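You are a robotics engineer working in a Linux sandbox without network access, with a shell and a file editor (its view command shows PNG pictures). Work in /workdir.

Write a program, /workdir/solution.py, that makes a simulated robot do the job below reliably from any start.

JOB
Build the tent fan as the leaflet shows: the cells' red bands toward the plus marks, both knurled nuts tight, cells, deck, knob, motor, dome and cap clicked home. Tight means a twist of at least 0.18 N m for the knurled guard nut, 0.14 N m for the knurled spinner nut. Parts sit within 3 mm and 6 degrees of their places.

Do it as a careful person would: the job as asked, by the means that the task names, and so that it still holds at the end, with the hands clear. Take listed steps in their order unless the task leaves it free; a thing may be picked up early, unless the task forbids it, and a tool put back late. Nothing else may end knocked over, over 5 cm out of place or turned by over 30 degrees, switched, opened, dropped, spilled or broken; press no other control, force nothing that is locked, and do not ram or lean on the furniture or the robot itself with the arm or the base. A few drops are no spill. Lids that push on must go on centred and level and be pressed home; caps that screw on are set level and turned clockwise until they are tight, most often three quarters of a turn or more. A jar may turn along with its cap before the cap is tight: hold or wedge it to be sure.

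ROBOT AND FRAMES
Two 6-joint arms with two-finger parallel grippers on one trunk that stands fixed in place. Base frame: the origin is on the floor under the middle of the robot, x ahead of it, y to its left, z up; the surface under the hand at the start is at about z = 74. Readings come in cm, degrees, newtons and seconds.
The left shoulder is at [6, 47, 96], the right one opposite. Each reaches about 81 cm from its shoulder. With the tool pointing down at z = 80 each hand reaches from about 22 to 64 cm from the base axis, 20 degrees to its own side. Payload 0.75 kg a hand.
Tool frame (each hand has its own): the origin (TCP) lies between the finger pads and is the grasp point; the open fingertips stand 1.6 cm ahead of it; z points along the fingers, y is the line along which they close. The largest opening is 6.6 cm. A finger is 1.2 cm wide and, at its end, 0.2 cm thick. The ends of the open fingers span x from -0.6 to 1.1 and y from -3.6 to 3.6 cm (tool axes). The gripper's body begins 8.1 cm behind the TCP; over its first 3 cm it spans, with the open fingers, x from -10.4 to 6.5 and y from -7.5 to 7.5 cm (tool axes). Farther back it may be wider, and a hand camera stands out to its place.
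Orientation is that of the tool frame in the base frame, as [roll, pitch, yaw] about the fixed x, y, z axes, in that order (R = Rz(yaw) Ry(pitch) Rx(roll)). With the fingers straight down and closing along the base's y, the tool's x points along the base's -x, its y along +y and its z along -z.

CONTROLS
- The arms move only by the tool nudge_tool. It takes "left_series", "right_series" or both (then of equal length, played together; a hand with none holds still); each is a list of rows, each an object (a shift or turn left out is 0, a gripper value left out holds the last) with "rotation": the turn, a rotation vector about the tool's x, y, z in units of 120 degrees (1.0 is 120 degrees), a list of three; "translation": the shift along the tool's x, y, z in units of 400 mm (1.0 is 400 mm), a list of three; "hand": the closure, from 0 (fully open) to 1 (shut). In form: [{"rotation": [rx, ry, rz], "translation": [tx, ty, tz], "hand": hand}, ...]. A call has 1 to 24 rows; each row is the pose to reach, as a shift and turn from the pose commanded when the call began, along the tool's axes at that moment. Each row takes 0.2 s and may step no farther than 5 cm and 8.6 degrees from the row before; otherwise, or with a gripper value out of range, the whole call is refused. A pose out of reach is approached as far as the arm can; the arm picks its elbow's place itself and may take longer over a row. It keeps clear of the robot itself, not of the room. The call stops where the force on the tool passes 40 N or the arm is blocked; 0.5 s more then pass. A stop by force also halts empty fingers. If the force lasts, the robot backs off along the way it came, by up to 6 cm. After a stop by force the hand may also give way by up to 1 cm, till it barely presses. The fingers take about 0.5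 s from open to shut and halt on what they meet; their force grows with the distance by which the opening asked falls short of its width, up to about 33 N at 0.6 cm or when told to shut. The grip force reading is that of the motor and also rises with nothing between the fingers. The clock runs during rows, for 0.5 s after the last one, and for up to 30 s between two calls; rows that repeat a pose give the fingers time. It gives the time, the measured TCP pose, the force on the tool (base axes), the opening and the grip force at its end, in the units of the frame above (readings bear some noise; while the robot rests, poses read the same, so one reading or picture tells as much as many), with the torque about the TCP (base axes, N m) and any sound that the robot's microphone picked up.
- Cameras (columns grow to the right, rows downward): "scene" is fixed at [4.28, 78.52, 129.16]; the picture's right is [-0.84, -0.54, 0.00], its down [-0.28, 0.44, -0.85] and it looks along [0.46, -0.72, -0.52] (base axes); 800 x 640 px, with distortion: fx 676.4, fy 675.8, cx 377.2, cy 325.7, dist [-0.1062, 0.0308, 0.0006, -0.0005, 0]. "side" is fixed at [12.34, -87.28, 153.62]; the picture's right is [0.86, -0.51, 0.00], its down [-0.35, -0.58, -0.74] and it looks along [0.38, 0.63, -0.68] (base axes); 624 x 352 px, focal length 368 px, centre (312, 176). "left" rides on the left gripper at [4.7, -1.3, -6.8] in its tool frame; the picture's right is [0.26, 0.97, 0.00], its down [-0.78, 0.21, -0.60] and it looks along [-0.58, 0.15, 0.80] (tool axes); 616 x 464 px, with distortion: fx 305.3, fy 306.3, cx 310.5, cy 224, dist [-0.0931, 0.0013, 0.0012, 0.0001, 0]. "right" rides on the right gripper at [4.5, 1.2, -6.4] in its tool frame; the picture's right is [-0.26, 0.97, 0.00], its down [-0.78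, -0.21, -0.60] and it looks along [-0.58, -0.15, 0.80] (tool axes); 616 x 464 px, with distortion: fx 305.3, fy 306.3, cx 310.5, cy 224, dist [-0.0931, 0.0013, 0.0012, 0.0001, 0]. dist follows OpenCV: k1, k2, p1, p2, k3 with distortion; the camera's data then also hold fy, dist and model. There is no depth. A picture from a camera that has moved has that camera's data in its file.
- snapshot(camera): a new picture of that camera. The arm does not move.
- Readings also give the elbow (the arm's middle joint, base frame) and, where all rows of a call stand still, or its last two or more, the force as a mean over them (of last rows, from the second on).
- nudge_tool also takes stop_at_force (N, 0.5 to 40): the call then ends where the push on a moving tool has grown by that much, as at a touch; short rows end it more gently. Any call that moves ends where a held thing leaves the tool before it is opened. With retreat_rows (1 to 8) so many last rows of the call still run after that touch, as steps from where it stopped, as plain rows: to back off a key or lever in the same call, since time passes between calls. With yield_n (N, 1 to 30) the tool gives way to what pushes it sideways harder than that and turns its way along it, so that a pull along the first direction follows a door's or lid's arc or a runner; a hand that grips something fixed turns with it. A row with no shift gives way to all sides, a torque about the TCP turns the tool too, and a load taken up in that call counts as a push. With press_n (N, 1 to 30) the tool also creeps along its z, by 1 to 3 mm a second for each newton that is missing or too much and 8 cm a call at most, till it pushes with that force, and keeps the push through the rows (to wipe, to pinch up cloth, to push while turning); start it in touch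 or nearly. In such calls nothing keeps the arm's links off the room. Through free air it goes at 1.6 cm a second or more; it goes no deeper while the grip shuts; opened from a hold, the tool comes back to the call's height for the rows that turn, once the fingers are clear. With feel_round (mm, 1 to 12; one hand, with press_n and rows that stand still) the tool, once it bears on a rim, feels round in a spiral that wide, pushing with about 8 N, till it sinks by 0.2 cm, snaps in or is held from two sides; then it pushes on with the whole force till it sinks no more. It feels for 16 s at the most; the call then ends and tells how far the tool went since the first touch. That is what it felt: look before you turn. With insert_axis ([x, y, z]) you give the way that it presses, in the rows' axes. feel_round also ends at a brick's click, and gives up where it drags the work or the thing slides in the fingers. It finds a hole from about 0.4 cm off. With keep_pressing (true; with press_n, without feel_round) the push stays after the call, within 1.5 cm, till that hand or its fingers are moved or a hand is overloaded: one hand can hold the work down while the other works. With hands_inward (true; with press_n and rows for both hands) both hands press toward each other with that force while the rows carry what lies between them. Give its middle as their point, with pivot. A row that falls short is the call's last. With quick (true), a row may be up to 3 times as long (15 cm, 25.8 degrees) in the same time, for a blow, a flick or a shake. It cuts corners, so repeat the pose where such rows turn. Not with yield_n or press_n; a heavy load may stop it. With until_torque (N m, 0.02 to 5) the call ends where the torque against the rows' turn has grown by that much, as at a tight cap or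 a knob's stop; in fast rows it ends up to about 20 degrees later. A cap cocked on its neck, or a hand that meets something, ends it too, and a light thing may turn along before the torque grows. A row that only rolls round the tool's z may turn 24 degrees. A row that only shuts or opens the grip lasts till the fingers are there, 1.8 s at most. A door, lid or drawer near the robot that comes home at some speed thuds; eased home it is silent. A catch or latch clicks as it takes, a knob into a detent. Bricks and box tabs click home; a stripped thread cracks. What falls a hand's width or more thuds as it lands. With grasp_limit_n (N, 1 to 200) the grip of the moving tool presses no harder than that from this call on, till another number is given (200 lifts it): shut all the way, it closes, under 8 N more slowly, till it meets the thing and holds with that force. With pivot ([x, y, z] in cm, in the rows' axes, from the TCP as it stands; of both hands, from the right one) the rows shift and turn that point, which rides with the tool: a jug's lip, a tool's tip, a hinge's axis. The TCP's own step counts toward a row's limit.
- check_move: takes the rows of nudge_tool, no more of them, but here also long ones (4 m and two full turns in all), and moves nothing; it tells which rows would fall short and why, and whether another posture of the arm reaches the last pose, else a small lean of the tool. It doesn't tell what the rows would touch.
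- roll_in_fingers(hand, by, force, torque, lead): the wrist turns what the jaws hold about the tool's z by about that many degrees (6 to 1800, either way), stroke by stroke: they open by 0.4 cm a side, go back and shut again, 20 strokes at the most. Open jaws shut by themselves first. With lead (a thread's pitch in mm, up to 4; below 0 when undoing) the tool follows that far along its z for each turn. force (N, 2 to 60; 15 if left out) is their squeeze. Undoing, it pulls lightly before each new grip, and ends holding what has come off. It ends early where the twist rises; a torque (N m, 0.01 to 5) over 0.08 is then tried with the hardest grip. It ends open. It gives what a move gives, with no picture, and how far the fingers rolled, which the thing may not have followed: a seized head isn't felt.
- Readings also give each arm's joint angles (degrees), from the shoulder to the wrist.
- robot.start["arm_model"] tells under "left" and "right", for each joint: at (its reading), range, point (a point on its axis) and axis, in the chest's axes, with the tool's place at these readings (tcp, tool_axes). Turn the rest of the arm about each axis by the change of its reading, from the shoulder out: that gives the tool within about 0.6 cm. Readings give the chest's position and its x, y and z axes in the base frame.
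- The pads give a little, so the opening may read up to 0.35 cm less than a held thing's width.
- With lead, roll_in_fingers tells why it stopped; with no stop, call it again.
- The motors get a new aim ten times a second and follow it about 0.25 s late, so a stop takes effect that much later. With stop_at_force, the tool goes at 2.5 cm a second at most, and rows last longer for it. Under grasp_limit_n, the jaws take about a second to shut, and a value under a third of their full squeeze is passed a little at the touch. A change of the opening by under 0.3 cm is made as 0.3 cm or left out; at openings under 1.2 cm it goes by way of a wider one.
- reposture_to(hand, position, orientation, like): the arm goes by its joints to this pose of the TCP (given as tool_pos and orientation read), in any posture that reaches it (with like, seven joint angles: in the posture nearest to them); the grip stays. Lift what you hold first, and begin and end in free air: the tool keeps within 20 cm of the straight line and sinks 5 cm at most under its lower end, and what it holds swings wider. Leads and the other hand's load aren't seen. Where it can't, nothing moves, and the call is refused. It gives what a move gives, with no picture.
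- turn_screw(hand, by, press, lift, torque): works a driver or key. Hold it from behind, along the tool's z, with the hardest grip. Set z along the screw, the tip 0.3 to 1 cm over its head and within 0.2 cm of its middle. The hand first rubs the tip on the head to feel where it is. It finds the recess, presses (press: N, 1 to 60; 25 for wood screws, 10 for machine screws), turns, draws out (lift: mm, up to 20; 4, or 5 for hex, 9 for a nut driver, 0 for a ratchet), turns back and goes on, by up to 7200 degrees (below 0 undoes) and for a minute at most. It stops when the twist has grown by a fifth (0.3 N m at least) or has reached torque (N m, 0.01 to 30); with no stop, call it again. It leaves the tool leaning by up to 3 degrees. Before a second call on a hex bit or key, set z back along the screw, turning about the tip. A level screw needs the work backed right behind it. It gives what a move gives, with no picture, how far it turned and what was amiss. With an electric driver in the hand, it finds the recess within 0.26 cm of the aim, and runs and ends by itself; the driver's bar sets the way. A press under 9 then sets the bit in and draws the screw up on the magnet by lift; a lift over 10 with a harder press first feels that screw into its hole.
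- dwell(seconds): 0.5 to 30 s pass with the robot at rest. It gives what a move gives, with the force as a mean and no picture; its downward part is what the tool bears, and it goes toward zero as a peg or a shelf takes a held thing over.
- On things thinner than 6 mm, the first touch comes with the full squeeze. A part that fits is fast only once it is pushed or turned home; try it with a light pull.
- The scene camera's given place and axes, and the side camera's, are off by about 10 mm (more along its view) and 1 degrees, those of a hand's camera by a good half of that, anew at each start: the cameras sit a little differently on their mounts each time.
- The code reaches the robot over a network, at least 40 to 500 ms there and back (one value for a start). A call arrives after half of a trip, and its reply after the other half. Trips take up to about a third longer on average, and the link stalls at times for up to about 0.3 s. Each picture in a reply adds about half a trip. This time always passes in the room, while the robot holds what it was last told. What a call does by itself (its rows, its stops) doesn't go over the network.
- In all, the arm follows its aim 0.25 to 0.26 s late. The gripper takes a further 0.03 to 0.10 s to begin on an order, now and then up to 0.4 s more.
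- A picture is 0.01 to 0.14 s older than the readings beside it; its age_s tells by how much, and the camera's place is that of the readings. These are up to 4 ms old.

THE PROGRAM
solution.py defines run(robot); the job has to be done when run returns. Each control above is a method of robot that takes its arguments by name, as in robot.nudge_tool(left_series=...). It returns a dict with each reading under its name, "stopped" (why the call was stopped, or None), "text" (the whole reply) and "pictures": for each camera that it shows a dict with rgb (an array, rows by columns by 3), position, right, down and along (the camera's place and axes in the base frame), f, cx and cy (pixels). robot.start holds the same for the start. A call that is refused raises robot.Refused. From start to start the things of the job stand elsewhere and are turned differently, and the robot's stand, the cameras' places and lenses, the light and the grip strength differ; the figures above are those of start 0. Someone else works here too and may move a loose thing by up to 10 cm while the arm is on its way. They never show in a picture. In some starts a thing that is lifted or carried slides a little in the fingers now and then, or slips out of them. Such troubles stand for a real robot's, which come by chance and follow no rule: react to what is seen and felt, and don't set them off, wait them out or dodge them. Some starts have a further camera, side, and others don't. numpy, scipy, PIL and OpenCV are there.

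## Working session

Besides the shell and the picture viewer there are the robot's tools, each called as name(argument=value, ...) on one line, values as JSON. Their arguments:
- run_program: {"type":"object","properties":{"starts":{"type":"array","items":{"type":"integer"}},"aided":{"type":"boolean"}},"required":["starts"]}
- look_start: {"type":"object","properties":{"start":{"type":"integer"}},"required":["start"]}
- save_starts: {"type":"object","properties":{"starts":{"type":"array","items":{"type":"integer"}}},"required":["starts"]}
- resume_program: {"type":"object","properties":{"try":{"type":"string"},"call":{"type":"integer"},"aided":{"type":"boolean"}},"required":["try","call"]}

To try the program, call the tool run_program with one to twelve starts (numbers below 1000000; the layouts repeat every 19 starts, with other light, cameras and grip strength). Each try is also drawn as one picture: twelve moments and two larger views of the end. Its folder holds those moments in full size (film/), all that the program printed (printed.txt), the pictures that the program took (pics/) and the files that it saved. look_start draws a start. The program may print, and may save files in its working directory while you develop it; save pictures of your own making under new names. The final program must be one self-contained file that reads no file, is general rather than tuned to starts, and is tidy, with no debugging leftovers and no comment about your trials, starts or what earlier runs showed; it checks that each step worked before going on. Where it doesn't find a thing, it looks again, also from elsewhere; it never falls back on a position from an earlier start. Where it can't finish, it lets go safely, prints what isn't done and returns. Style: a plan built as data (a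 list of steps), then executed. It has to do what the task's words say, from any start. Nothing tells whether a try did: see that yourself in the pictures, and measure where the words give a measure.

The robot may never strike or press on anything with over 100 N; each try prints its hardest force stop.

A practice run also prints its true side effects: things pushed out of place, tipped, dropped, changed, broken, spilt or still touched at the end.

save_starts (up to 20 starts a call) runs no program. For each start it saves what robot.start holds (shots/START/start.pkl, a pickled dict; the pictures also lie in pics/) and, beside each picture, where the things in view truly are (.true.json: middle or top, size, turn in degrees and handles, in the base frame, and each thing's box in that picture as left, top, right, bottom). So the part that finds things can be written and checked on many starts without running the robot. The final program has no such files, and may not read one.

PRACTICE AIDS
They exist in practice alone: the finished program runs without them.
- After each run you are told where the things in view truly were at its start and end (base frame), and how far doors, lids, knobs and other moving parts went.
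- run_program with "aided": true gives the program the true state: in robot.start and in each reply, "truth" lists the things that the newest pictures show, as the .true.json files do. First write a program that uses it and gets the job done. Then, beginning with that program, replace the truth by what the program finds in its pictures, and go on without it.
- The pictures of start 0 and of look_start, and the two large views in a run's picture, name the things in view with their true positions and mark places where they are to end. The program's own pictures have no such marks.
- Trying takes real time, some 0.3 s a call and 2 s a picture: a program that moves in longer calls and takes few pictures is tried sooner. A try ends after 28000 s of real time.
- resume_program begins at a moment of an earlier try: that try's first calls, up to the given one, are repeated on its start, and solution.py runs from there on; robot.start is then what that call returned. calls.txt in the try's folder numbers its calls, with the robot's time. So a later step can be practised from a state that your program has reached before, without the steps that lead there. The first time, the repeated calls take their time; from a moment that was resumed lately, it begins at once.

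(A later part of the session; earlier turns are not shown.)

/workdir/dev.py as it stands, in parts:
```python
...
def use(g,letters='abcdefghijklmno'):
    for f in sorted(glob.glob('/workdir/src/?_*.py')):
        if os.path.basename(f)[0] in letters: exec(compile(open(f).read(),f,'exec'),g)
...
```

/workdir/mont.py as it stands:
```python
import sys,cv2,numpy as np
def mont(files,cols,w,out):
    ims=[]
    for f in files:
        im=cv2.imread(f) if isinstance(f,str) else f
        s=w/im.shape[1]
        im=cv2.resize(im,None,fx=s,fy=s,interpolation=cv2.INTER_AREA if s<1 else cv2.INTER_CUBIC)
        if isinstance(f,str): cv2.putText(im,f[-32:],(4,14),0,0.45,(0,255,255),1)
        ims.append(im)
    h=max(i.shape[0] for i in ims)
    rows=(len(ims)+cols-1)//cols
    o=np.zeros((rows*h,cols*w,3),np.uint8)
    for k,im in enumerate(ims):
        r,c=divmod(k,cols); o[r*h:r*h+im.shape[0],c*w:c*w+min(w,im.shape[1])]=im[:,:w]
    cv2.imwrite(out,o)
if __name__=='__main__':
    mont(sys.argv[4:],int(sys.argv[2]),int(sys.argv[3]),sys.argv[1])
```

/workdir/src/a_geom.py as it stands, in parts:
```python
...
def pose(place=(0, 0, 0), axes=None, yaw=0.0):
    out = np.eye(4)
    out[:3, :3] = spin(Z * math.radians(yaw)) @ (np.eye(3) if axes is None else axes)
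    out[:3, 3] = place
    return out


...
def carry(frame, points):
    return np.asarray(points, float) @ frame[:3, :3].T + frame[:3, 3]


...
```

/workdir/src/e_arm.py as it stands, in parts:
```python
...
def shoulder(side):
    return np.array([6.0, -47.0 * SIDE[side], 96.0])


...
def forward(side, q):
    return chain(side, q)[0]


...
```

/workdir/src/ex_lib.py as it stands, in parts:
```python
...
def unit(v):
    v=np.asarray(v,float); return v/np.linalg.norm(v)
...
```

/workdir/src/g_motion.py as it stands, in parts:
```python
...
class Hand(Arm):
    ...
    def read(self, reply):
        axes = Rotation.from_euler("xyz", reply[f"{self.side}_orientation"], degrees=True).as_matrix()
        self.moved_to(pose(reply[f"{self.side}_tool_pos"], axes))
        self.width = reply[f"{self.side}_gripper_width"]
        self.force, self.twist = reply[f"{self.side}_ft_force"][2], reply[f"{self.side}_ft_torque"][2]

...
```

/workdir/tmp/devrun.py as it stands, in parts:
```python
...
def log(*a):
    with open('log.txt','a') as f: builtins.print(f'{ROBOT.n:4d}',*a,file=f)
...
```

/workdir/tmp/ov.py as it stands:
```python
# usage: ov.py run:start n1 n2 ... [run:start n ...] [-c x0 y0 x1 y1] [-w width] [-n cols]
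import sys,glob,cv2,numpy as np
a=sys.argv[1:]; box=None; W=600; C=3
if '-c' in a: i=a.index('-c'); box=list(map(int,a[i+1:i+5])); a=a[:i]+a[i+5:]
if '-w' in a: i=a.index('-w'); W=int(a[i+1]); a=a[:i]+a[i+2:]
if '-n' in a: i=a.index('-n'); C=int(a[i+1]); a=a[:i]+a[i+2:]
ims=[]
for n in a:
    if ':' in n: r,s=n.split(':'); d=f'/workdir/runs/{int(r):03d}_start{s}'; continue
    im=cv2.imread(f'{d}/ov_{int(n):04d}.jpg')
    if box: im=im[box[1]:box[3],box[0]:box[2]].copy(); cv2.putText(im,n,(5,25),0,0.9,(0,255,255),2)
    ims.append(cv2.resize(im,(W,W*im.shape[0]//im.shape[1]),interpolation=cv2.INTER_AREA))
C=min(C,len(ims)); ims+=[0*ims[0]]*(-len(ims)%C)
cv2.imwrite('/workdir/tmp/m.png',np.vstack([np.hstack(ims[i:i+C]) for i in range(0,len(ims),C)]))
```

```bash
cd /workdir && for s in 19 27 34 32; do echo == $s; grep -B2 "TROUBLE tighten" runs/045_start$s/log.txt | grep -v TROUBLE | grep " see " | sed 's/ cell:0.00\/0//g; s/ boar:0.00\/0//' | cut -c1-220; done
```

```text
== 19
 948    see l fin:0.62/306 deck:0.14/39 base:0.00/0 bowl:0.46/161 prop:0.08/393 moto:0.00/0 slee:0.00/0 nut:0.09/29 spin:0.45/123 knob:0.00/0 
 973    see l fin:0.60/309 deck:0.24/33 base:0.00/0 bowl:0.43/175 prop:0.08/382 moto:0.00/0 slee:0.00/0 nut:0.09/15 spin:0.46/128 knob:0.00/0 board!6.5 cell!2.4 knob!8.6
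1051    see l fin:0.60/290 deck:0.10/31 base:0.00/0 bowl:0.42/157 prop:0.07/399 moto:0.00/0 slee:0.00/0 nut:0.07/19 spin:0.48/123 knob:0.00/0 board!6.0 cell!2.5 knob!8.0
== 27
 995    see l fin:0.53/280 deck:0.46/34 base:0.00/0 bowl:0.14/163 prop:0.15/410 moto:0.00/0 slee:0.00/0 nut:0.19/25 spin:0.10/110 knob:0.00/0 spinner!1.8
1043    see l fin:0.58/286 deck:0.03/41 base:0.00/0 bowl:0.43/153 prop:0.09/418 moto:0.00/0 slee:0.00/0 nut:0.09/21 spin:0.47/117 knob:0.00/0 
1107    see l fin:0.54/290 deck:0.55/29 base:0.00/0 bowl:0.55/162 prop:0.28/399 moto:0.00/0 slee:0.00/0 nut:0.18/17 spin:0.56/112 knob:0.00/0 
1191    see l fin:0.49/288 deck:0.07/26 base:0.00/0 bowl:0.41/158 prop:0.13/394 moto:0.00/0 slee:0.02/8 nut:0.13/19 spin:0.46/119 knob:0.00/0 
1248    see l fin:0.60/290 deck:0.11/35 base:0.00/0 bowl:0.50/154 prop:0.12/422 moto:0.00/0 slee:0.00/0 nut:0.10/19 spin:0.52/121 knob:0.00/0 
== 34
 782    see l fin:0.80/276 deck:0.09/133 base:0.00/0 bowl:0.16/213 moto:0.38/127 slee:0.00/0 nut:0.53/164 knob:0.23/32 board!3.0 cell!1.9 cell!1.3 cell!2.1 knob!4.1
1092    see l fin:0.62/299 deck:0.03/46 base:0.00/0 bowl:0.36/169 prop:0.10/404 moto:0.00/0 slee:0.00/8 nut:0.09/16 spin:0.22/121 knob:0.16/14 board!2.8 cell!1.7 cell!2.0 knob!3.9
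1191    see l fin:0.63/296 deck:0.09/27 base:0.00/0 bowl:0.10/158 prop:0.11/388 moto:0.00/0 slee:0.00/0 nut:0.09/13 spin:0.10/117 knob:0.16/11 board!7.5 sleeve!1.3 bowl!2.8 propeller!3.3 cell!1.3 cell!1.5 knob!10.1 motor
== 32
 809    see l fin:0.77/279 deck:0.09/144 base:0.00/0 bowl:0.12/253 moto:0.67/123 slee:0.59/25 nut:0.50/147 knob:0.19/42 board!2.2 cell!2.6 cell!1.8 cell!1.4 knob!3.1
 830    see l fin:0.77/274 deck:0.10/142 base:0.00/0 bowl:0.13/251 moto:0.75/119 slee:0.61/41 nut:0.52/150 knob:0.12/46 board!2.6 cell!3.0 cell!2.0 cell!1.6 knob!3.6
1165    see l fin:0.58/282 deck:0.07/37 base:0.00/0 bowl:0.38/178 prop:0.07/425 moto:0.00/0 slee:0.00/0 nut:0.10/21 spin:0.44/118 knob:0.12/23 board!8.5 knob!11.8
1245    see l fin:0.61/293 deck:0.01/49 base:0.00/0 bowl:0.36/186 prop:0.08/456 moto:0.00/0 slee:0.00/0 nut:0.06/17 spin:0.45/115 knob:0.00/0 board!8.5 knob!11.8
```

```bash
cd /workdir && sed -n '/===== 14/,/===== 15/p' runs/045_start32/log.txt | sed 's/ cell:0.00\/0//g; s/ boar:0.00\/0//; s/ base:0.00\/0//' | grep -v push | cut -c1-190 | head -70; ./py tmp/ov.py 45:32 809 1165 45:27 995 1043 45:34 782 1092 -w 620 -n 3
```

```text
 781 ===== 14 tighten the guard nut 1221 s
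 786    see l fin:0.83/296 deck:0.86/141 bowl:0.86/377 moto:0.77/81 slee:0.90/17 nut:0.74/107 knob:0.85/47 
 788    see l fin:0.81/289 deck:0.89/137 bowl:0.85/312 moto:0.72/103 slee:0.90/22 nut:0.63/123 knob:0.73/51 
 791   come_over [ 0.06  0.04 -0.07] q6 151
 792   shut 12 w 4.03
 794   roll 300 q6 -147 T 0.06 F -5.0 w 4.03 
 796   roll -300 q6 152 T -0.02 F -0.9 w 5.21 
 797    see l fin:0.80/278 deck:0.14/132 bowl:0.77/278 moto:0.71/112 slee:0.90/26 nut:0.56/148 knob:0.05/38 board!2.2 cell!2.7 cell!1.8 cell!1.4 knob!3.1
 798   shut 12 w 4.03
 800   roll 300 q6 -147 T 0.03 F 0.8 w 4.03 
 802   roll -300 q6 151 T 0.02 F -1.2 w 5.21 
 803    see l fin:0.79/274 deck:0.13/111 bowl:0.77/290 moto:0.73/118 slee:0.90/27 nut:0.53/148 knob:0.05/35 board!2.3 cell!2.5 cell!1.7 cell!1.4 knob!3.1
 804   shut 12 w 4.03
 806      ## nudge_tool heard: pop
 806   roll 300 q6 -147 T 0.0 F 0.1 w 4.03 
 808   roll -300 q6 152 T 0.03 F -0.7 w 5.21 
 809    see l fin:0.77/279 deck:0.09/144 bowl:0.12/253 moto:0.67/123 slee:0.59/25 nut:0.50/147 knob:0.19/42 board!2.2 cell!2.6 cell!1.8 cell!1.4 knob!3.1
 809 TROUBLE tighten the guard nut the base is not where it was
 809 recover 
 812 locate base
 815    see l fin:0.83/280 deck:0.15/105 bowl:0.88/501 moto:0.89/35 slee:0.00/0 nut:0.89/68 knob:0.36/8 board!2.3 cell!2.5 cell!1.5 cell!1.3 knob!3.1
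 819    see l fin:0.80/288 deck:0.13/167 bowl:0.81/381 moto:0.72/93 slee:0.83/20 nut:0.71/110 knob:0.15/28 board!2.0 cell!2.4 cell!1.6 knob!2.8
 821    see l fin:0.79/285 deck:0.12/168 bowl:0.79/333 moto:0.72/103 slee:0.87/37 nut:0.66/125 knob:0.21/33 board!2.2 cell!2.6 cell!1.8 cell!1.4 knob!3.1
 824   come_over [-0.07 -0.06  0.01] q6 152
 825   shut 12 w 4.03
 827   roll 300 q6 -148 T 0.09 F -0.7 w 4.03 
 829   roll -300 q6 152 T 0.03 F -0.9 w 5.21 
 830    see l fin:0.77/274 deck:0.10/142 bowl:0.13/251 moto:0.75/119 slee:0.61/41 nut:0.52/150 knob:0.12/46 board!2.6 cell!3.0 cell!2.0 cell!1.6 knob!3.6
 830 TROUBLE tighten the guard nut the base is not where it was
 830 recover 
 833 locate base
 836    see l fin:0.84/283 deck:0.13/124 bowl:0.89/495 moto:0.88/38 slee:0.00/0 nut:0.87/67 knob:0.12/14 board!2.6 cell!3.0 cell!2.0 cell!1.6 knob!3.6
 840    see l fin:0.81/295 deck:0.12/150 bowl:0.81/398 moto:0.77/80 slee:0.87/31 nut:0.71/120 knob:0.04/26 board!2.5 cell!2.9 cell!1.9 cell!1.6 knob!3.4
 842    see l fin:0.78/288 deck:0.13/118 bowl:0.80/335 moto:0.74/96 slee:0.85/43 nut:0.67/129 knob:0.05/30 board!2.4 cell!2.8 cell!1.9 cell!1.6 knob!3.4
 845   come_over [ 0.01 -0.   -0.  ] q6 151
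 846   shut 12 w 4.03
 848      ## nudge_tool stopped in row 8 (left hand): the torque grew by the amount asked; the commanded pose is now the measured one
 848   roll 300 q6 43 T -0.06 F 5.7 w 4.03 stopped in row 8 (left hand): the torque grew by the amount asked; the commanded pose is now the measured one
 849   settle nut [-0.06 -0.07  0.44] tilt 0.5
 851    see l fin:0.86/297 deck:0.12/114 bowl:0.83/362 moto:0.78/80 slee:0.91/13 nut:0.70/127 knob:0.07/42 board!2.4 cell!2.9 cell!1.9 cell!1.6 knob!3.4
 853    see l fin:0.80/281 deck:0.15/110 bowl:0.81/308 moto:0.77/105 slee:0.91/20 nut:0.57/141 knob:0.09/29 board!2.4 cell!2.8 cell!1.9 cell!1.6 knob!3.4
 856   come_over [0.01 0.07 0.01] q6 21
 858   roll 2 q6 19 T 0.03 F -1.4 w 5.21 
 859   roll 2 q6 18 T 0.05 F -0.7 w 5.21 
 860   roll 2 q6 15 T 0.03 F -2.1 w 5.21 
 861   shut 200 w 3.96
 871   roll 4 q6 12 T 0.03 F 10.8 w 3.96 
 872   roll 4 q6 8 T 0.02 F 11.0 w 3.96 
 873   roll 4 q6 4 T 0.04 F 11.0 w 3.96 
 874   roll 4 q6 -0 T 0.05 F 9.9 w 3.96 
 875   roll 4 q6 -4 T 0.01 F 10.2 w 3.96 
 876   roll 4 q6 -8 T 0.07 F 8.6 w 3.96 
 877   roll 4 q6 -12 T 0.07 F 11.9 w 3.96 
 878   roll 4 q6 -16 T 0.05 F 11.5 w 3.96 
 892    see l fin:0.81/293 deck:0.15/142 bowl:0.80/399 moto:0.74/78 slee:0.86/37 nut:0.77/121 knob:0.24/28 board!2.3 cell!2.7 cell!1.9 cell!1.4 knob!3.1
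 894    see l fin:0.80/285 deck:0.13/137 bowl:0.77/335 moto:0.71/95 slee:0.89/30 nut:0.68/133 knob:0.12/36 board!2.3 cell!2.7 cell!1.9 cell!1.5 knob!3.2
 897   come_over [ 0.03 -0.2  -0.13] q6 152
 898   shut 12 w 4.12
 900      ## nudge_tool heard: snap
 900   roll 300 q6 -148 T 0.03 F -5.5 w 4.12 
 902   roll -300 q6 151 T -0.05 F -1.2 w 5.21 
 903    see l fin:0.78/275 deck:0.12/146 bowl:0.77/292 moto:0.73/118 slee:0.76/37 nut:0.62/145 knob:0.08/38 board!2.8 cell!2.1 cell!2.0 knob!3.9
 904   shut 12 w 4.12
 906   roll 300 q6 -148 T 0.07 F -0.5 w 4.12 
 908   roll -300 q6 151 T -0.01 F -0.6 w 5.21 
 909    see l fin:0.82/265 deck:0.09/144 bowl:0.75/304 moto:0.72/109 slee:0.38/62 nut:0.63/148 knob:0.11/31 board!8.0 cell!2.6 knob!11.0
 911    see l fin:0.78/294 deck:0.08/159 bowl:0.85/371 moto:0.73/77 slee:0.76/19 nut:0.74/128 knob:0.25/25 board!8.0 cell!2.5 knob!11.0
 913    see l fin:0.77/292 deck:0.12/155 bowl:0.79/328 moto:0.75/100 slee:0.52/50 nut:0.62/143 knob:0.01/26 board!8.1 cell!2.7 knob!11.2
 916   come_over [ 0.04 -0.02  0.02] q6 151
 917   shut 12 w 4.12
```

View /workdir/tmp/m.png

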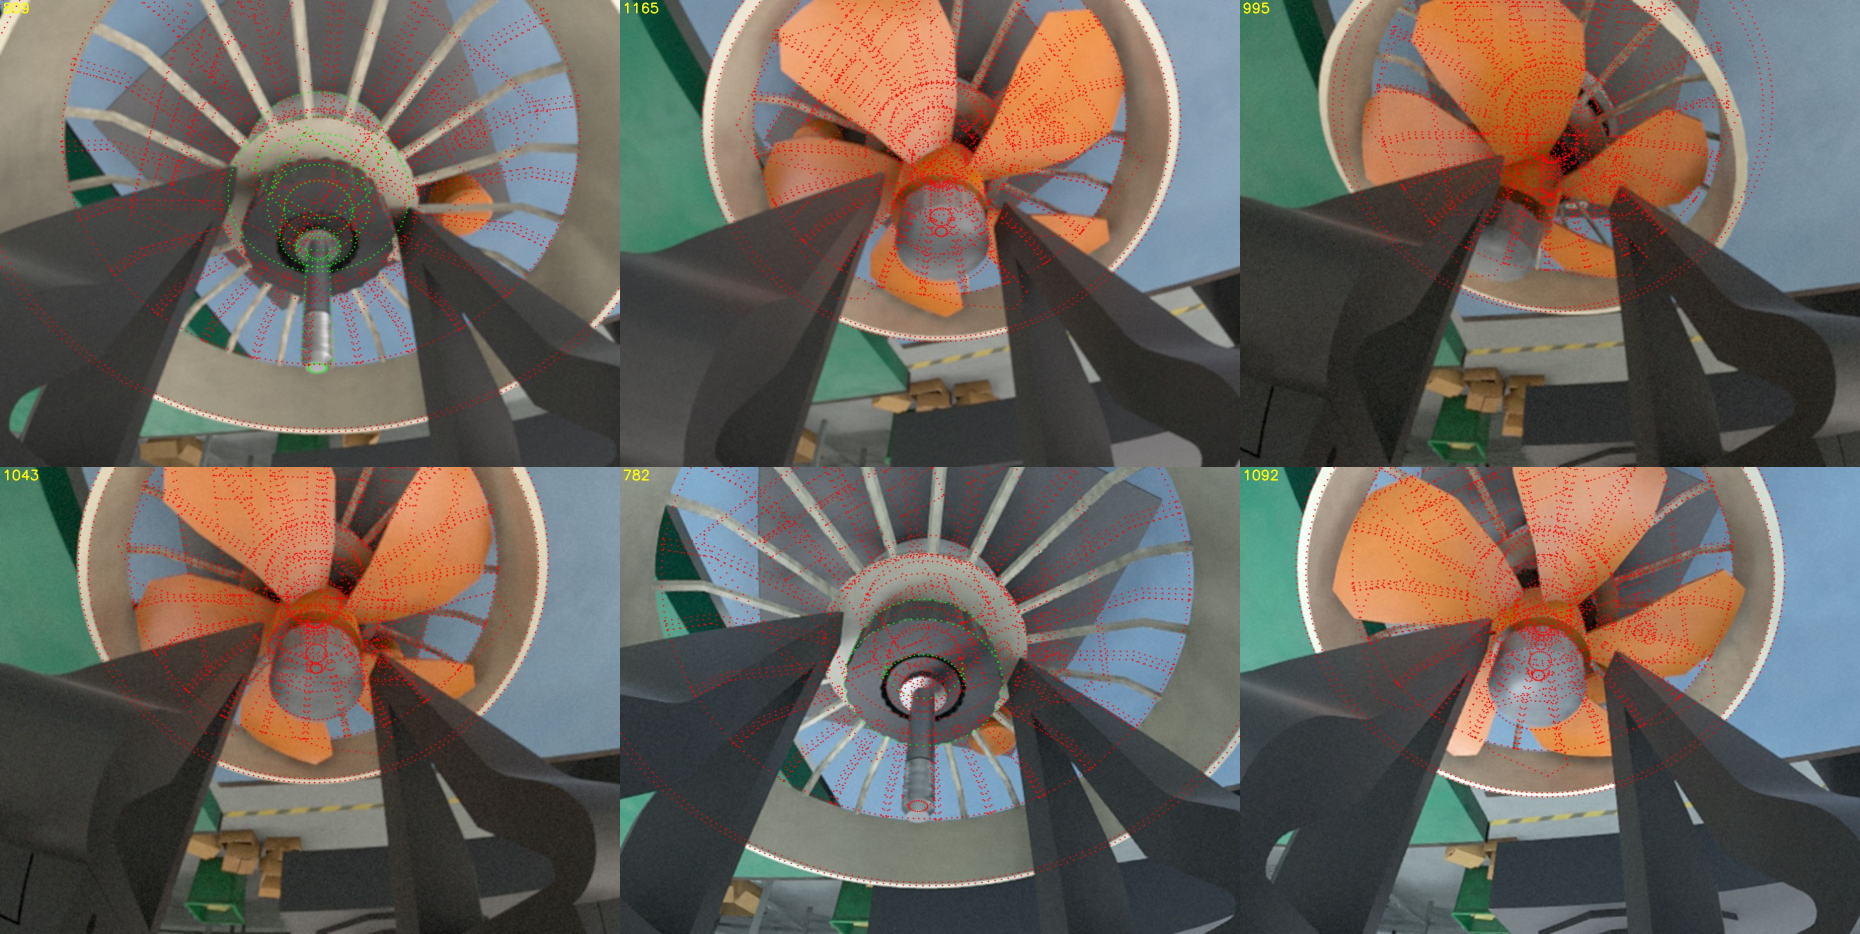

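```bash
cd /workdir && cat > tmp/lg.sh <<'E'
#!/bin/bash
# usage: lg.sh run start from to [width]
awk -v a=$3 -v b=$4 '$1>=a && $1<=b' /workdir/runs/$(printf %03d $1)_start$2/log.txt | sed -E 's/ [a-z]+:0.00\/0//g; s/; the commanded pose.*//; s/nudge_tool //; s/ +/ /g' | grep -v " push " | cut -c1-${5:-150}
E
chmod +x tmp/lg.sh; tmp/lg.sh 45 27 967 1045 110; echo; tmp/lg.sh 45 34 1150 1200 130; tmp/lg.sh 45 34 1200 1400 | grep -v " see "
```

```text
 967 see l fin:0.65/295 deck:0.91/42 bowl:0.80/189 prop:0.76/420 nut:0.32/16 spin:0.83/77 
 967 ===== 17 tighten the spinner nut 1821 s
 972 see l fin:0.57/295 deck:0.75/23 bowl:0.75/171 prop:0.72/416 nut:0.39/20 spin:0.77/93 knob:0.76/7 
 974 see l fin:0.60/271 deck:0.91/35 bowl:0.78/151 prop:0.69/423 nut:0.28/21 spin:0.71/107 
 977 come_over [-0.01 -0.05 0.04] q6 149
 978 shut 12 w 2.81
 980 roll 300 q6 -150 T -0.02 F -1.4 w 2.81 
 982 roll -300 q6 150 T 0.0 F -1.6 w 3.61 
 983 see l fin:0.57/289 deck:0.76/31 bowl:0.67/143 prop:0.69/412 nut:0.43/25 spin:0.65/114 
 984 shut 12 w 2.81
 986 ## heard: pop
 986 roll 300 q6 -150 T 0.08 F 3.6 w 2.52 
 988 roll -300 q6 150 T -0.01 F 0.0 w 3.61 
 989 see l fin:0.59/281 deck:0.84/36 bowl:0.73/154 prop:0.65/403 nut:0.35/20 spin:0.63/114 
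 990 shut 12 w 2.52
 992 roll 300 q6 -150 T -0.01 F 1.2 w 0.0 
 994 roll -300 q6 150 T 0.0 F 0.4 w 3.69 
 995 see l fin:0.53/280 deck:0.46/34 bowl:0.14/163 prop:0.15/410 nut:0.19/25 spin:0.10/110 spinner!1.8
 995 TROUBLE tighten the spinner nut the base is not where it was
 995 recover 
 998 locate base
1001 see l fin:0.64/280 deck:0.40/47 bowl:0.62/287 prop:0.70/403 nut:0.49/12 spin:0.87/38 
1003 see l fin:0.64/286 deck:0.82/34 bowl:0.81/280 prop:0.77/229 spin:0.90/19 
1007 see l fin:0.65/293 deck:0.83/29 bowl:0.76/186 prop:0.61/405 nut:0.37/14 spin:0.76/90 knob:0.77/15 
1009 see l fin:0.63/288 deck:0.92/29 bowl:0.74/161 prop:0.54/382 nut:0.29/16 spin:0.67/109 
1012 come_over [ 0.03 -0.01 -0.01] q6 149
1013 shut 12 w 2.81
1015 roll 300 q6 -151 T 0.01 F -1.3 w 2.81 
1017 roll -300 q6 149 T 0.0 F -2.3 w 3.72 
1018 see l fin:0.52/290 deck:0.50/29 bowl:0.55/156 prop:0.65/392 nut:0.29/15 spin:0.62/117 
1020 see l fin:0.61/293 deck:0.38/26 bowl:0.68/179 prop:0.71/426 nut:0.30/19 spin:0.76/89 
1022 see l fin:0.61/275 deck:0.68/27 bowl:0.79/153 prop:0.68/420 nut:0.29/14 spin:0.71/110 
1025 come_over [-0. -0.02 0.02] q6 150
1026 shut 12 w 2.86
1028 roll 300 q6 -149 T -0.03 F 0.5 w 2.81 
1030 roll -300 q6 150 T 0.03 F 0.2 w 3.61 
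1031 see l fin:0.56/287 deck:0.79/31 bowl:0.67/144 prop:0.53/405 nut:0.23/23 spin:0.66/112 
1032 shut 12 w 2.91
1034 roll 300 q6 -149 T -0.04 F 0.8 w 2.91 
1036 roll -300 q6 150 T -0.04 F -1.1 w 3.72 
1037 see l fin:0.54/277 deck:0.67/32 bowl:0.56/150 prop:0.68/432 nut:0.19/23 spin:0.64/116 
1038 shut 12 w 2.91
1040 roll 300 q6 -150 T 0.01 F 0.2 w 2.81 
1042 roll -300 q6 150 T 0.02 F -0.1 w 3.72 
1043 see l fin:0.58/286 deck:0.03/41 bowl:0.43/153 prop:0.09/418 nut:0.09/21 spin:0.47/117 
1043 TROUBLE tighten the spinner nut the base is not where it was
1043 recover 

1151 locate base
1154 see l fin:0.78/289 deck:0.83/53 bowl:0.49/285 prop:0.69/398 nut:0.56/11 spin:0.86/44 board!9.2 knob!12.3
1156 see l fin:0.85/291 deck:0.79/41 bowl:0.79/279 prop:0.70/218 spin:0.93/14 board!9.2 knob!12.3
1161 see l fin:0.75/310 deck:0.87/32 bowl:0.70/178 prop:0.70/438 nut:0.30/15 spin:0.75/89 board!9.1 knob!12.3
1163 see l fin:0.74/306 deck:0.88/29 bowl:0.71/152 prop:0.67/400 nut:0.29/21 spin:0.69/106 board!9.1 knob!12.3
1166 come_over [-0.03 -0.12 0.09] q6 152
1167 shut 12 w 2.5
1169 roll 300 q6 -149 T 0.02 F -2.7 w 2.47 
1171 roll -300 q6 151 T 0.04 F -0.4 w 3.66 
1172 see l fin:0.71/284 deck:0.89/28 bowl:0.71/142 prop:0.68/386 nut:0.31/20 spin:0.64/117 board!9.1 knob!12.3
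1173 shut 12 w 2.53
1175 roll 300 q6 -149 T 0.05 F -0.9 w 2.53 
1177 roll -300 q6 151 T 0.01 F -1.0 w 3.64 
1178 see l fin:0.71/298 deck:0.94/33 bowl:0.73/144 prop:0.67/376 nut:0.32/21 spin:0.67/114 board!9.1 knob!12.3
1180 see l fin:0.73/308 deck:0.89/37 bowl:0.74/169 prop:0.71/444 nut:0.26/19 spin:0.76/89 board!9.1 knob!12.3
1182 see l fin:0.72/308 deck:0.90/36 bowl:0.71/160 prop:0.68/394 nut:0.29/21 spin:0.71/106 board!9.1 knob!12.3
1185 come_over [0.06 0.01 0.06] q6 151
1186 shut 12 w 2.62
1188 roll 300 q6 -148 T 0.05 F 0.9 w 0.0 
1190 roll -300 q6 146 T -0.77 F 6.2 w 3.6 
1191 see l fin:0.63/296 deck:0.09/27 bowl:0.10/158 prop:0.11/388 nut:0.09/13 spin:0.10/117 knob:0.16/11 board!7.5 sleeve!1.3 bowl!
1191 TROUBLE tighten the spinner nut the base is not where it was
1191 recover 
1194 locate base
1197 see l fin:0.60/299 deck:0.11/31 bowl:0.04/243 prop:0.09/363 nut:0.07/10 spin:0.20/39 knob:0.07/13 board!7.7 sleeve!1.3 bowl!7
1199 see l fin:0.60/303 deck:0.07/30 bowl:0.02/245 prop:0.12/241 spin:0.39/19 board!7.7 sleeve!1.3 bowl!18.3 propeller!18.2 cell!1
1247 TROUBLE recover found no base
1247 recover 
1249 locate base
1302 TROUBLE recover found no base
1302 recover 
1304 locate base
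1357 TROUBLE recover found no base
1358 real 2989 s
```

```bash
cd /workdir && awk '$1>=976 && $1<=995' runs/045_start27/detail.txt | tr -s ' ' | cut -c1-170; echo; awk '$1>=1184 && $1<=1193' runs/045_start34/detail.txt | tr -s ' '| cut -c1-170; cat > tmp/drift.py <<'E'
# drift of the tool's axis point during strokes
from dev import *
use(globals(),'abcde'); import re
for d in sorted(glob.glob(f'/workdir/runs/{int(sys.argv[1]):03d}_start*')):
    D={}
    for l in open(d+'/detail.txt'):
        m=re.match(r'(\d+) \S+ (\w) tips .* q \[(.*?)\]',l); D[int(m[1])]=(dict(l='left',r='right')[m[2]],np.array(m[3].split(),float))
    L=open(d+'/log.txt').read(); out=[]
    for m in re.finditer(r'(\d+) +shut 12.*\n(?:.*(?:##|push).*\n)* *(\d+) +roll 300 .* w (\S+)',L):
        a,b=(carry(forward(*D[int(k)]),1.55*Z) for k in m.groups()[:2]); r=unit((a-shoulder(D[int(m[1])][0]))*(1,1,0)); v=b-a
        out.append((v@r,v@np.cross(Z,r),v[2]))
    if out: out=np.array(out); print(d[-7:],D[int(m[1])][0],len(out),'mean',out.mean(0),'min',out.min(0),'max',out.max(0))
E
./py tmp/drift.py 45
```

```text
976 1300.0 l tips [48.12 54.13 85.28] q [ -8.75 21.65 99.03 -1.11 59.56 149.41] F [0.5, 1.3, 2.5] T [0.06, 0.16, -0.01] w 3.67
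977 1300.8 l tips [48.06 54.11 85.06] q [ -8.77 21.7 99.44 -1.06 59.02 149.37] F [0.9, 0.8, 3.6] T [0.0, 0.18, -0.02] w 3.67
978 1302.5 l tips [48.03 54.2 85.04] q [ -8.89 21.69 99.49 -1.06 58.98 149.66] F [-2.3, -0.2, 2.8] T [0.0, -0.22, 0.03] w 2.81
979 1303.5 l tips [48. 54.19 85.04] q [ -8.85 21.71 99.47 -1.12 59.07 149.72] F [-3.9, -0.3, -1.0] T [0.09, -0.2, -0.02] w 2.81
980 1308.1 l tips [48.08 54.27 85.12] q [ -8.58 21.74 99.23 -1.2 59.04 -150.06] F [2.3, 0.2, -1.4] T [0.06, -0.02, -0.02] w 2.81
981 1309.3 l tips [48.08 54.29 85.12] q [ -8.63 21.8 99.14 -1.14 59.15 -150.24] F [2.8, -0.1, -1.5] T [0.04, -0.11, 0.0] w 3.61
982 1312.7 l tips [48.02 53.99 85.1 ] q [ -8.62 21.72 99.32 -1.28 59.24 149.63] F [0.4, 0.0, -1.6] T [0.02, -0.05, 0.0] w 3.61
984 1315.3 l tips [48.1 54.19 85.09] q [ -8.76 21.7 99.3 -1.32 59.14 149.92] F [-0.7, -0.4, 0.4] T [-0.01, -0.16, 0.0] w 2.81
985 1316.2 l tips [48.1 54.19 85.09] q [ -8.76 21.7 99.3 -1.32 59.14 149.92] F [0.9, 0.7, 0.0] T [0.02, -0.16, -0.03] w 2.81
986 1322.9 l tips [48.08 54.21 85.3 ] q [ -8.39 21.68 98.92 -1.44 59.66 -149.56] F [-2.7, -0.7, 3.6] T [0.07, -0.14, 0.08] w 2.52
987 1324.1 l tips [48.08 54.2 85.3 ] q [ -8.43 21.65 98.96 -1.34 59.58 -149.85] F [-0.9, -0.3, -0.6] T [0.05, -0.1, 0.02] w 3.61
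988 1327.7 l tips [48.14 53.98 85.31] q [ -8.54 21.66 98.95 -1.37 59.62 149.75] F [-2.1, -1.3, 0.0] T [0.05, -0.12, -0.01] w 3.61
990 1334.2 l tips [48.14 54.09 85.2 ] q [ -8.64 21.66 98.98 -1.37 59.6 149.85] F [-2.0, 1.1, 1.8] T [-0.01, 0.05, 0.06] w 2.52
991 1335.7 l tips [48.14 54.09 85.22] q [ -8.64 21.64 98.97 -1.37 59.63 149.85] F [-2.6, 0.4, -1.2] T [0.07, -0.24, 0.01] w 2.52
992 1341.0 l tips [48.14 54.4 85.72] q [ -8.6 21.15 98.81 -1.56 59.89 -149.91] F [-3.9, 0.4, 1.2] T [0.04, -0.17, -0.01] w 0.0
993 1342.2 l tips [48.07 54.6 85.74] q [ -8.74 21.17 98.75 -1.86 60.08 -149.9 ] F [-5.5, 0.2, 0.9] T [0.06, -0.05, -0.06] w 3.67
994 1345.6 l tips [48.2 53.95 85.79] q [ -8.38 21.07 98.84 -1.64 59.94 149.54] F [-1.8, -0.7, 0.4] T [-0.02, 0.02, 0.0] w 3.69

1184 1697.4 l tips [43.39 50.43 85.28] q [ -6.33 13.54 111.06 2.16 56.92 151.38] F [-0.1, -1.0, 2.0] T [-0.02, 0.03, 0.0] w 3.64
1185 1698.2 l tips [43.38 50.55 85.14] q [ -6.47 13.76 111.06 2.11 56.79 151.46] F [1.5, 0.7, 3.3] T [-0.03, 0.21, 0.03] w 3.64
1186 1704.2 l tips [43.27 50.64 84.92] q [ -6.63 13.82 111.47 2.13 56.31 151.57] F [0.5, -0.4, 2.1] T [0.12, -0.08, 0.03] w 2.62
1187 1705.8 l tips [43.3 50.67 84.91] q [ -6.53 13.81 111.51 1.8 56.15 151.56] F [2.2, -0.2, 2.7] T [0.03, 0.08, -0.02] w 2.62
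1188 1712.0 l tips [43.37 51.05 85.21] q [ -6.59 13.28 111.56 1.69 56.05 -147.93] F [-1.7, 0.6, 0.9] T [-0.05, 0.04, 0.05] w 0.0
1189 1713.2 l tips [43.26 51.36 85.19] q [ -7.09 13.32 111.55 1.7 56.27 -148.93] F [-2.3, 0.1, 0.4] T [0.1, 0.04, -0.04] w 3.57
1190 1716.6 l tips [43.48 50.37 85.25] q [ -6.03 13.25 111.49 1.69 56.06 146.31] F [-0.6, -0.6, 6.2] T [-0.2, -0.06, -0.77] w 3.6
1192 1718.5 l tips [43.47 50.31 85.25] q [ -5.92 13.29 111.43 1.62 56.16 146.16] F [2.2, 0.2, 3.4] T [-0.51, 0.12, -0.04] w 3.62
1193 1719.9 l tips [43.21 50.37 89.51] q [ -5.83 8.91 108.33 1.15 63.92 146.26] F [0.0, 0.3, -6.2] T [0.11, -0.13, -0.01] w 3.59
start19 left 17 mean [-0.01  0.03  0.05] min [-0.15 -0.19 -0.02] max [0.21 0.27 0.19]
start23 left 17 mean [-0.03  0.03  0.  ] min [-0.14 -0.37 -0.06] max [0.1  0.22 0.23]
start24 right 16 mean [0.02 0.02 0.03] min [-0.16 -0.33 -0.02] max [0.19 0.15 0.11]
start26 right 16 mean [-0.05  0.07  0.  ] min [-0.16 -0.3  -0.06] max [0.1  0.24 0.08]
start27 left 32 mean [ 0.01 -0.02  0.05] min [-0.1  -0.23 -0.02] max [0.14 0.08 0.46]
start29 left 16 mean [-0.   -0.06  0.02] min [-0.36 -0.52 -0.07] max [0.15 0.1  0.54]
start30 left 16 mean [-0.04 -0.05  0.01] min [-0.26 -0.34 -0.06] max [0.09 0.13 0.38]
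start32 left 18 mean [-0.02  0.02  0.03] min [-0.19 -0.13 -0.05] max [0.11 0.2  0.18]
start34 left 16 mean [-0.03  0.03  0.01] min [-0.33 -0.19 -0.05] max [0.14 0.18 0.3 ]
start35 left 17 mean [-0.    0.02  0.03] min [-0.09 -0.28 -0.03] max [0.16 0.18 0.35]
start40 right 19 mean [0.02 0.02 0.04] min [-0.08 -0.16 -0.06] max [0.17 0.26 0.41]
```

```bash
cd /workdir && ls && wc -l src/*.py && cat src/n_fit.py
```

```text
build.py
crop.py
dev.py
mont.py
pics
py
runs
shots
solution.py
src
start0
tmp
    94 src/a_geom.py
   137 src/b_mesh.py
   102 src/c_parts.py
   148 src/d_vision.py
    57 src/e_arm.py
   107 src/ex_lib.py
   157 src/f_belief.py
   166 src/g_motion.py
   108 src/h_search.py
   198 src/i_sight.py
    87 src/j_room.py
    82 src/k_grasps.py
   112 src/l_bench.py
   249 src/m_moves.py
   259 src/n_fit.py
    99 src/o_plan.py
  2162 total


# ---------------------------------------------------------------- fitting the parts

# frame: the part's place in the base. Heights above it: hover, where it clears all that is built; entry, where
# it meets its guide; firm, below which it may be pressed. force: the least with which it is pressed, unless it
# clicks. room: how far the fingers can open there. lean: the fingers' slope along x, to keep them off a wall.
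# twist: for a nut, how tight it has to be (N m). presses: the kinds to press on while a catch is open; spare: how
# many catches may be left for the last step, as the motor's lets go when something knocks the top of the fan.
Seat = namedtuple("Seat", "kind frame hover entry firm force room lean twist presses spare",
                  defaults=(1.1, 0.0, 0.0, (), 0))
THREAD = 0.62
ASIDE = ((0, 0, 0), (0, 0, 0), (1, 0, 1), (-1, 0, -1), (0, 1, -1), (0, -1, 1))
RAMP = (4, 8, 12, 16, 20, 24, 28, 31)
HARDEST = 34
FEW_EDGES = 45


def bear_down(hand, forces, enough=lambda force: False):
    """Presses where the hand is, harder and harder."""
    place = hand.local
    for force in forces:
        hand.push(shifted(place, (hand.local[2, 3] - place[2, 3] - 0.1) * Z), force)
        if enough(force) or hand.force > HARDEST:
            break


def bear_home(bench, least=0):
    """Presses with so many newtons at least, and harder while a catch is open."""
    bear_down(bench.builder, RAMP, lambda force: force >= least and not bench.open_catches())


def see_work(bench):
    """A view by the builder, which has to show the base or what is built on it, unless the load hides them."""
    hand = bench.builder
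    view = in_hand(bench, hand) if hand.load else bench.look(hand)
    if not view.has(bench.base) and not (hand.load and view.edges_of(bench.base)[0] < FEW_EDGES):
        raise Trouble("the base is not where it was")
    return view


def peek(bench, view):
    """Takes a view of the work from aside, past the load that hides it."""
    hand, points, marker = bench.builder, bench.points(), view.marker(bench.base)
    shifts = [carry(turn(Z, yaw), (way, 0, rise)) for way, rise in ((7, 0), (11, 0), (14, 3)) for yaw in range(0, 360, 30)]
    tool, _ = cheapest([(shifted(hand.local, shift), 12 * norm(shift) - min(view.edges_after(marker, shift), 250))
                        for shift in shifts],
                       lambda tool: posture_cost(hand, tool) if laden_room(hand, tool, points) > 1 else math.inf)
    if tool is None:
        raise Trouble("the base cannot be seen")
    bench.travel(hand, hand.joints_for(tool))
    see_work(bench)


def come_over(bench, place, roll, point=TIPS):
    """Brings this point of the tool straight down to a place in the base's frame, with the wrist so rolled."""
    hand = bench.builder

    def tool(above):
        target = carry(bench.base.world(), place + above * Z)
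        yaw = yaw_of(target - shoulder(hand.side)) - roll
        return pose(target, DOWN, yaw) @ pose(-point)
    if gap(hand.local, tool(3))[1] > 30 or norm((hand.local - tool(3))[:2, 3]) > 1.5:
        bench.travel(hand, hand.joints_for(tool(5)))
    hand.go(tool(3))
    see_work(bench)
    hand.go(tool(1))
    see_work(bench)
    for above in (0.65, 0.3, 0.0):
        hand.creep(tool(above), point)


def press_on(bench, part):
    """Presses on top of a fitted part with the fingertips."""
    hand, (opening, height) = bench.builder, CLICKING[part.kind]
    hand.open_to(opening)
    come_over(bench, part.seat.frame[:3, 3] + (height + 0.9) * Z, np.clip(SIDE[hand.side] * hand.q[5], -120, 120))
    hand.descend(2.0)
    bear_home(bench)
    hand.push(hand.local)
    withdraw(hand, 3)


class Fitting:
    """The part that the builder holds, on its way into a seat."""

    def __init__(self, bench, seat):
        self.bench, self.hand, self.part, self.seat = bench, bench.builder, bench.builder.load, seat
        self.frame, self.aside = seating(bench, self.part, seat, inv(self.part.local))[0], np.eye(4)
        if self.frame is None:
            raise Trouble(f"the {seat.kind} is held in a way that does not suit its seat")

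    def tool(self, height):
        return self.bench.base.world() @ shifted(self.aside @ self.frame, height * Z) @ inv(self.part.local)

    def offset(self):
        """Where the part is from its seat."""
        return (inv(self.bench.base.world()) @ self.part.world() - self.aside @ self.frame)[:3, 3]

    def hover(self):
        for _ in range(3):
            self.bench.travel(self.hand, self.hand.joints_for(self.tool(self.seat.hover)))
            view = see_work(self.bench)
            if view.edges_of(self.bench.base)[0] < 2 * FEW_EDGES:
                peek(self.bench, view)
                self.bench.travel(self.hand, self.hand.joints_for(self.tool(self.seat.hover)))
            if norm(self.offset()[:2]) < 0.8:
                return
        raise Trouble(f"the {self.seat.kind} does not get over its seat")

    def line_up(self):
        """Comes down by sight to just over the entry; tells whether the part is well centred there."""
        entry = self.seat.entry
        for height in (entry + 2.0, entry + 1.3):
            self.hand.go(self.tool(height))
            see_work(self.bench)
        for height in (entry + 0.85, entry + 0.4):
            self.hand.creep(self.tool(height), self.part.local[:3, 3])
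        return norm(self.offset()[:2]) < 0.12

    def sink(self):
        """Lowers the part until it bears on something; tells whether it went in."""
        self.hand.descend(self.offset()[2] + 0.3)
        if self.offset()[2] > self.seat.firm and norm(self.offset()[:2]) < 0.25:
            bear_down(self.hand, RAMP[:2], lambda force: self.offset()[2] < self.seat.firm)
        return self.offset()[2] < self.seat.firm and norm(self.offset()[:2]) < 0.35

    def press(self):
        """Presses the part down, until it clicks if it is of that kind."""
        if self.part.kind in CLICKING:
            bear_home(self.bench, self.seat.force)
        else:
            bear_down(self.hand, [self.seat.force])

    def let_go(self):
        belief, hand, part = self.bench.belief, self.hand, self.part
        hand.push(hand.local)
        hand.open_to(max(GRIPS[part.kind].width + self.seat.room, 1.6))
        hand.load = None
        belief.attach(part, self.bench.base)
        belief.loosen(part, SLID)
        belief.loosen(self.bench.base, NUDGED)
        withdraw(hand, 4)


def insert(bench, seat):
    hand = bench.builder
    part = min(bench.loose(seat.kind), key=lambda part: (not part.known, norm(part.middle() - bench.site)))
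    fetch(bench, part, seat)
    fitting = Fitting(bench, seat)
    for x, y, yaw in ASIDE:
        fitting.aside = pose(0.12 * np.array((x, y, 0)), yaw=2.5 * yaw * (seat.kind == "motor"))
        fitting.hover()
        if fitting.line_up() and fitting.sink():
            part.seat = seat
            fitting.press()
            fitting.let_go()
            return part
        hand.push(hand.local)
        hand.go(shifted(hand.local, (seat.hover - fitting.offset()[2]) * Z))
    raise Trouble(f"the {seat.kind} does not go in")


def home_of(bench, part):
    """Where in the base a part should be, turned as it is."""
    return inv(bench.base.world()) @ part.twin_of(bench.base.world() @ part.seat.frame)


def settle(bench, part):
    """From now on the part is known to be home."""
    turned = 3.0 if part.kind == "dome" else 1.0
    bench.belief.reset(part, home_of(bench, part), bench.base, spread_of(0.02, (0.2, 0.2, turned)))


def fit_part(bench, seat):
    """Puts a part into this seat, unless one is there, and sees that it has stayed."""
    part = next((part for part in bench.parts if part.seat is seat), None) or insert(bench, seat)
    for pressed in sorted(bench.parts, key=lambda other: other is not part):
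        if pressed.seat and pressed.kind in seat.presses and bench.open_catches():
            press_on(bench, pressed)
    view, home = see_work(bench), shifted(home_of(bench, part), bool(seat.twist) * THREAD * Z)
    fit, off, tilt = view.fits.get(part), norm((part.local - home)[:3, 3]), angle(part.local[:3, 2], home[:3, 2])
    if view.shows(part) and (off > 0.4 or tilt > 6) or fit and fit.count > 25 and fit.share < 0.3:
        bench.belief.attach(part, None)
        part.seat = None
        raise Trouble(f"the {part.kind} does not sit in its place")
    if seat.presses and bench.open_catches() > seat.spare:
        raise Trouble("a catch does not click")
    if part.kind in CLICKING:
        settle(bench, part)


# ---------------------------------------------------------------- tightening and the last press

STROKE = 300
MARGIN_OF_TWIST = 1.8


def run_down(bench, seat):
    """Spins a nut down its thread with a light grip until it resists."""
    hand, point, centred = bench.builder, TIPS * Z, False
    width = GRIPS[seat.kind].width
    for _ in range(12):
        if not centred:
            come_over(bench, seat.frame[:3, 3] + 0.33 * Z, -STROKE / 2, point)
        hand.shut(12)
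        if hand.width < width - 0.6:
            raise Trouble(f"the fingers missed the {seat.kind}")
        hand.relax()
        stopped = hand.roll(STROKE, 15, until_torque=0.12)
        hand.open_to(width + seat.room)
        if stopped:
            return
        hand.roll(-STROKE, 23)
        see_work(bench)
        centred = norm(carry(inv(bench.base.world()) @ hand.local, point)[:2]) < 0.2
    raise Trouble(f"the {seat.kind} does not run down")


def wring(bench, seat):
    """Turns a nut on in small steps under a push and the hardest grip; tells whether it got tight."""
    hand, twists = bench.builder, []
    come_over(bench, seat.frame[:3, 3] + 0.25 * Z, -20)
    hand.relax()
    for _ in range(3):
        hand.roll(2, 2, TIPS)
        twists.append(hand.twist)
    hand.shut(200)
    bear_home(bench)
    bear_down(hand, [10])
    for _ in range(8):
        hand.roll(4, 2, TIPS)
        tight = hand.twist - np.mean(twists) >= MARGIN_OF_TWIST * seat.twist
        if tight:
            break
    bear_home(bench)
    hand.push(hand.local)
    hand.open_to(GRIPS[seat.kind].width + seat.room)
    return tight


def tighten(bench, seat):
    hand = bench.builder
    hand.open_to(GRIPS[seat.kind].width + seat.room)
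    for _ in range(3):
        run_down(bench, seat)
        settle(bench, bench.parts[KINDS.index(seat.kind)])
        if wring(bench, seat):
            return withdraw(hand, 4)
    raise Trouble(f"the {seat.kind} does not get tight")


def press_home(bench):
    """Presses on top of the fan until any catch below that has let go takes again."""
    for _ in range(4):
        if bench.open_catches():
            press_on(bench, bench.parts[-1])
    if bench.open_catches():
        raise Trouble("a catch does not stay shut")
```

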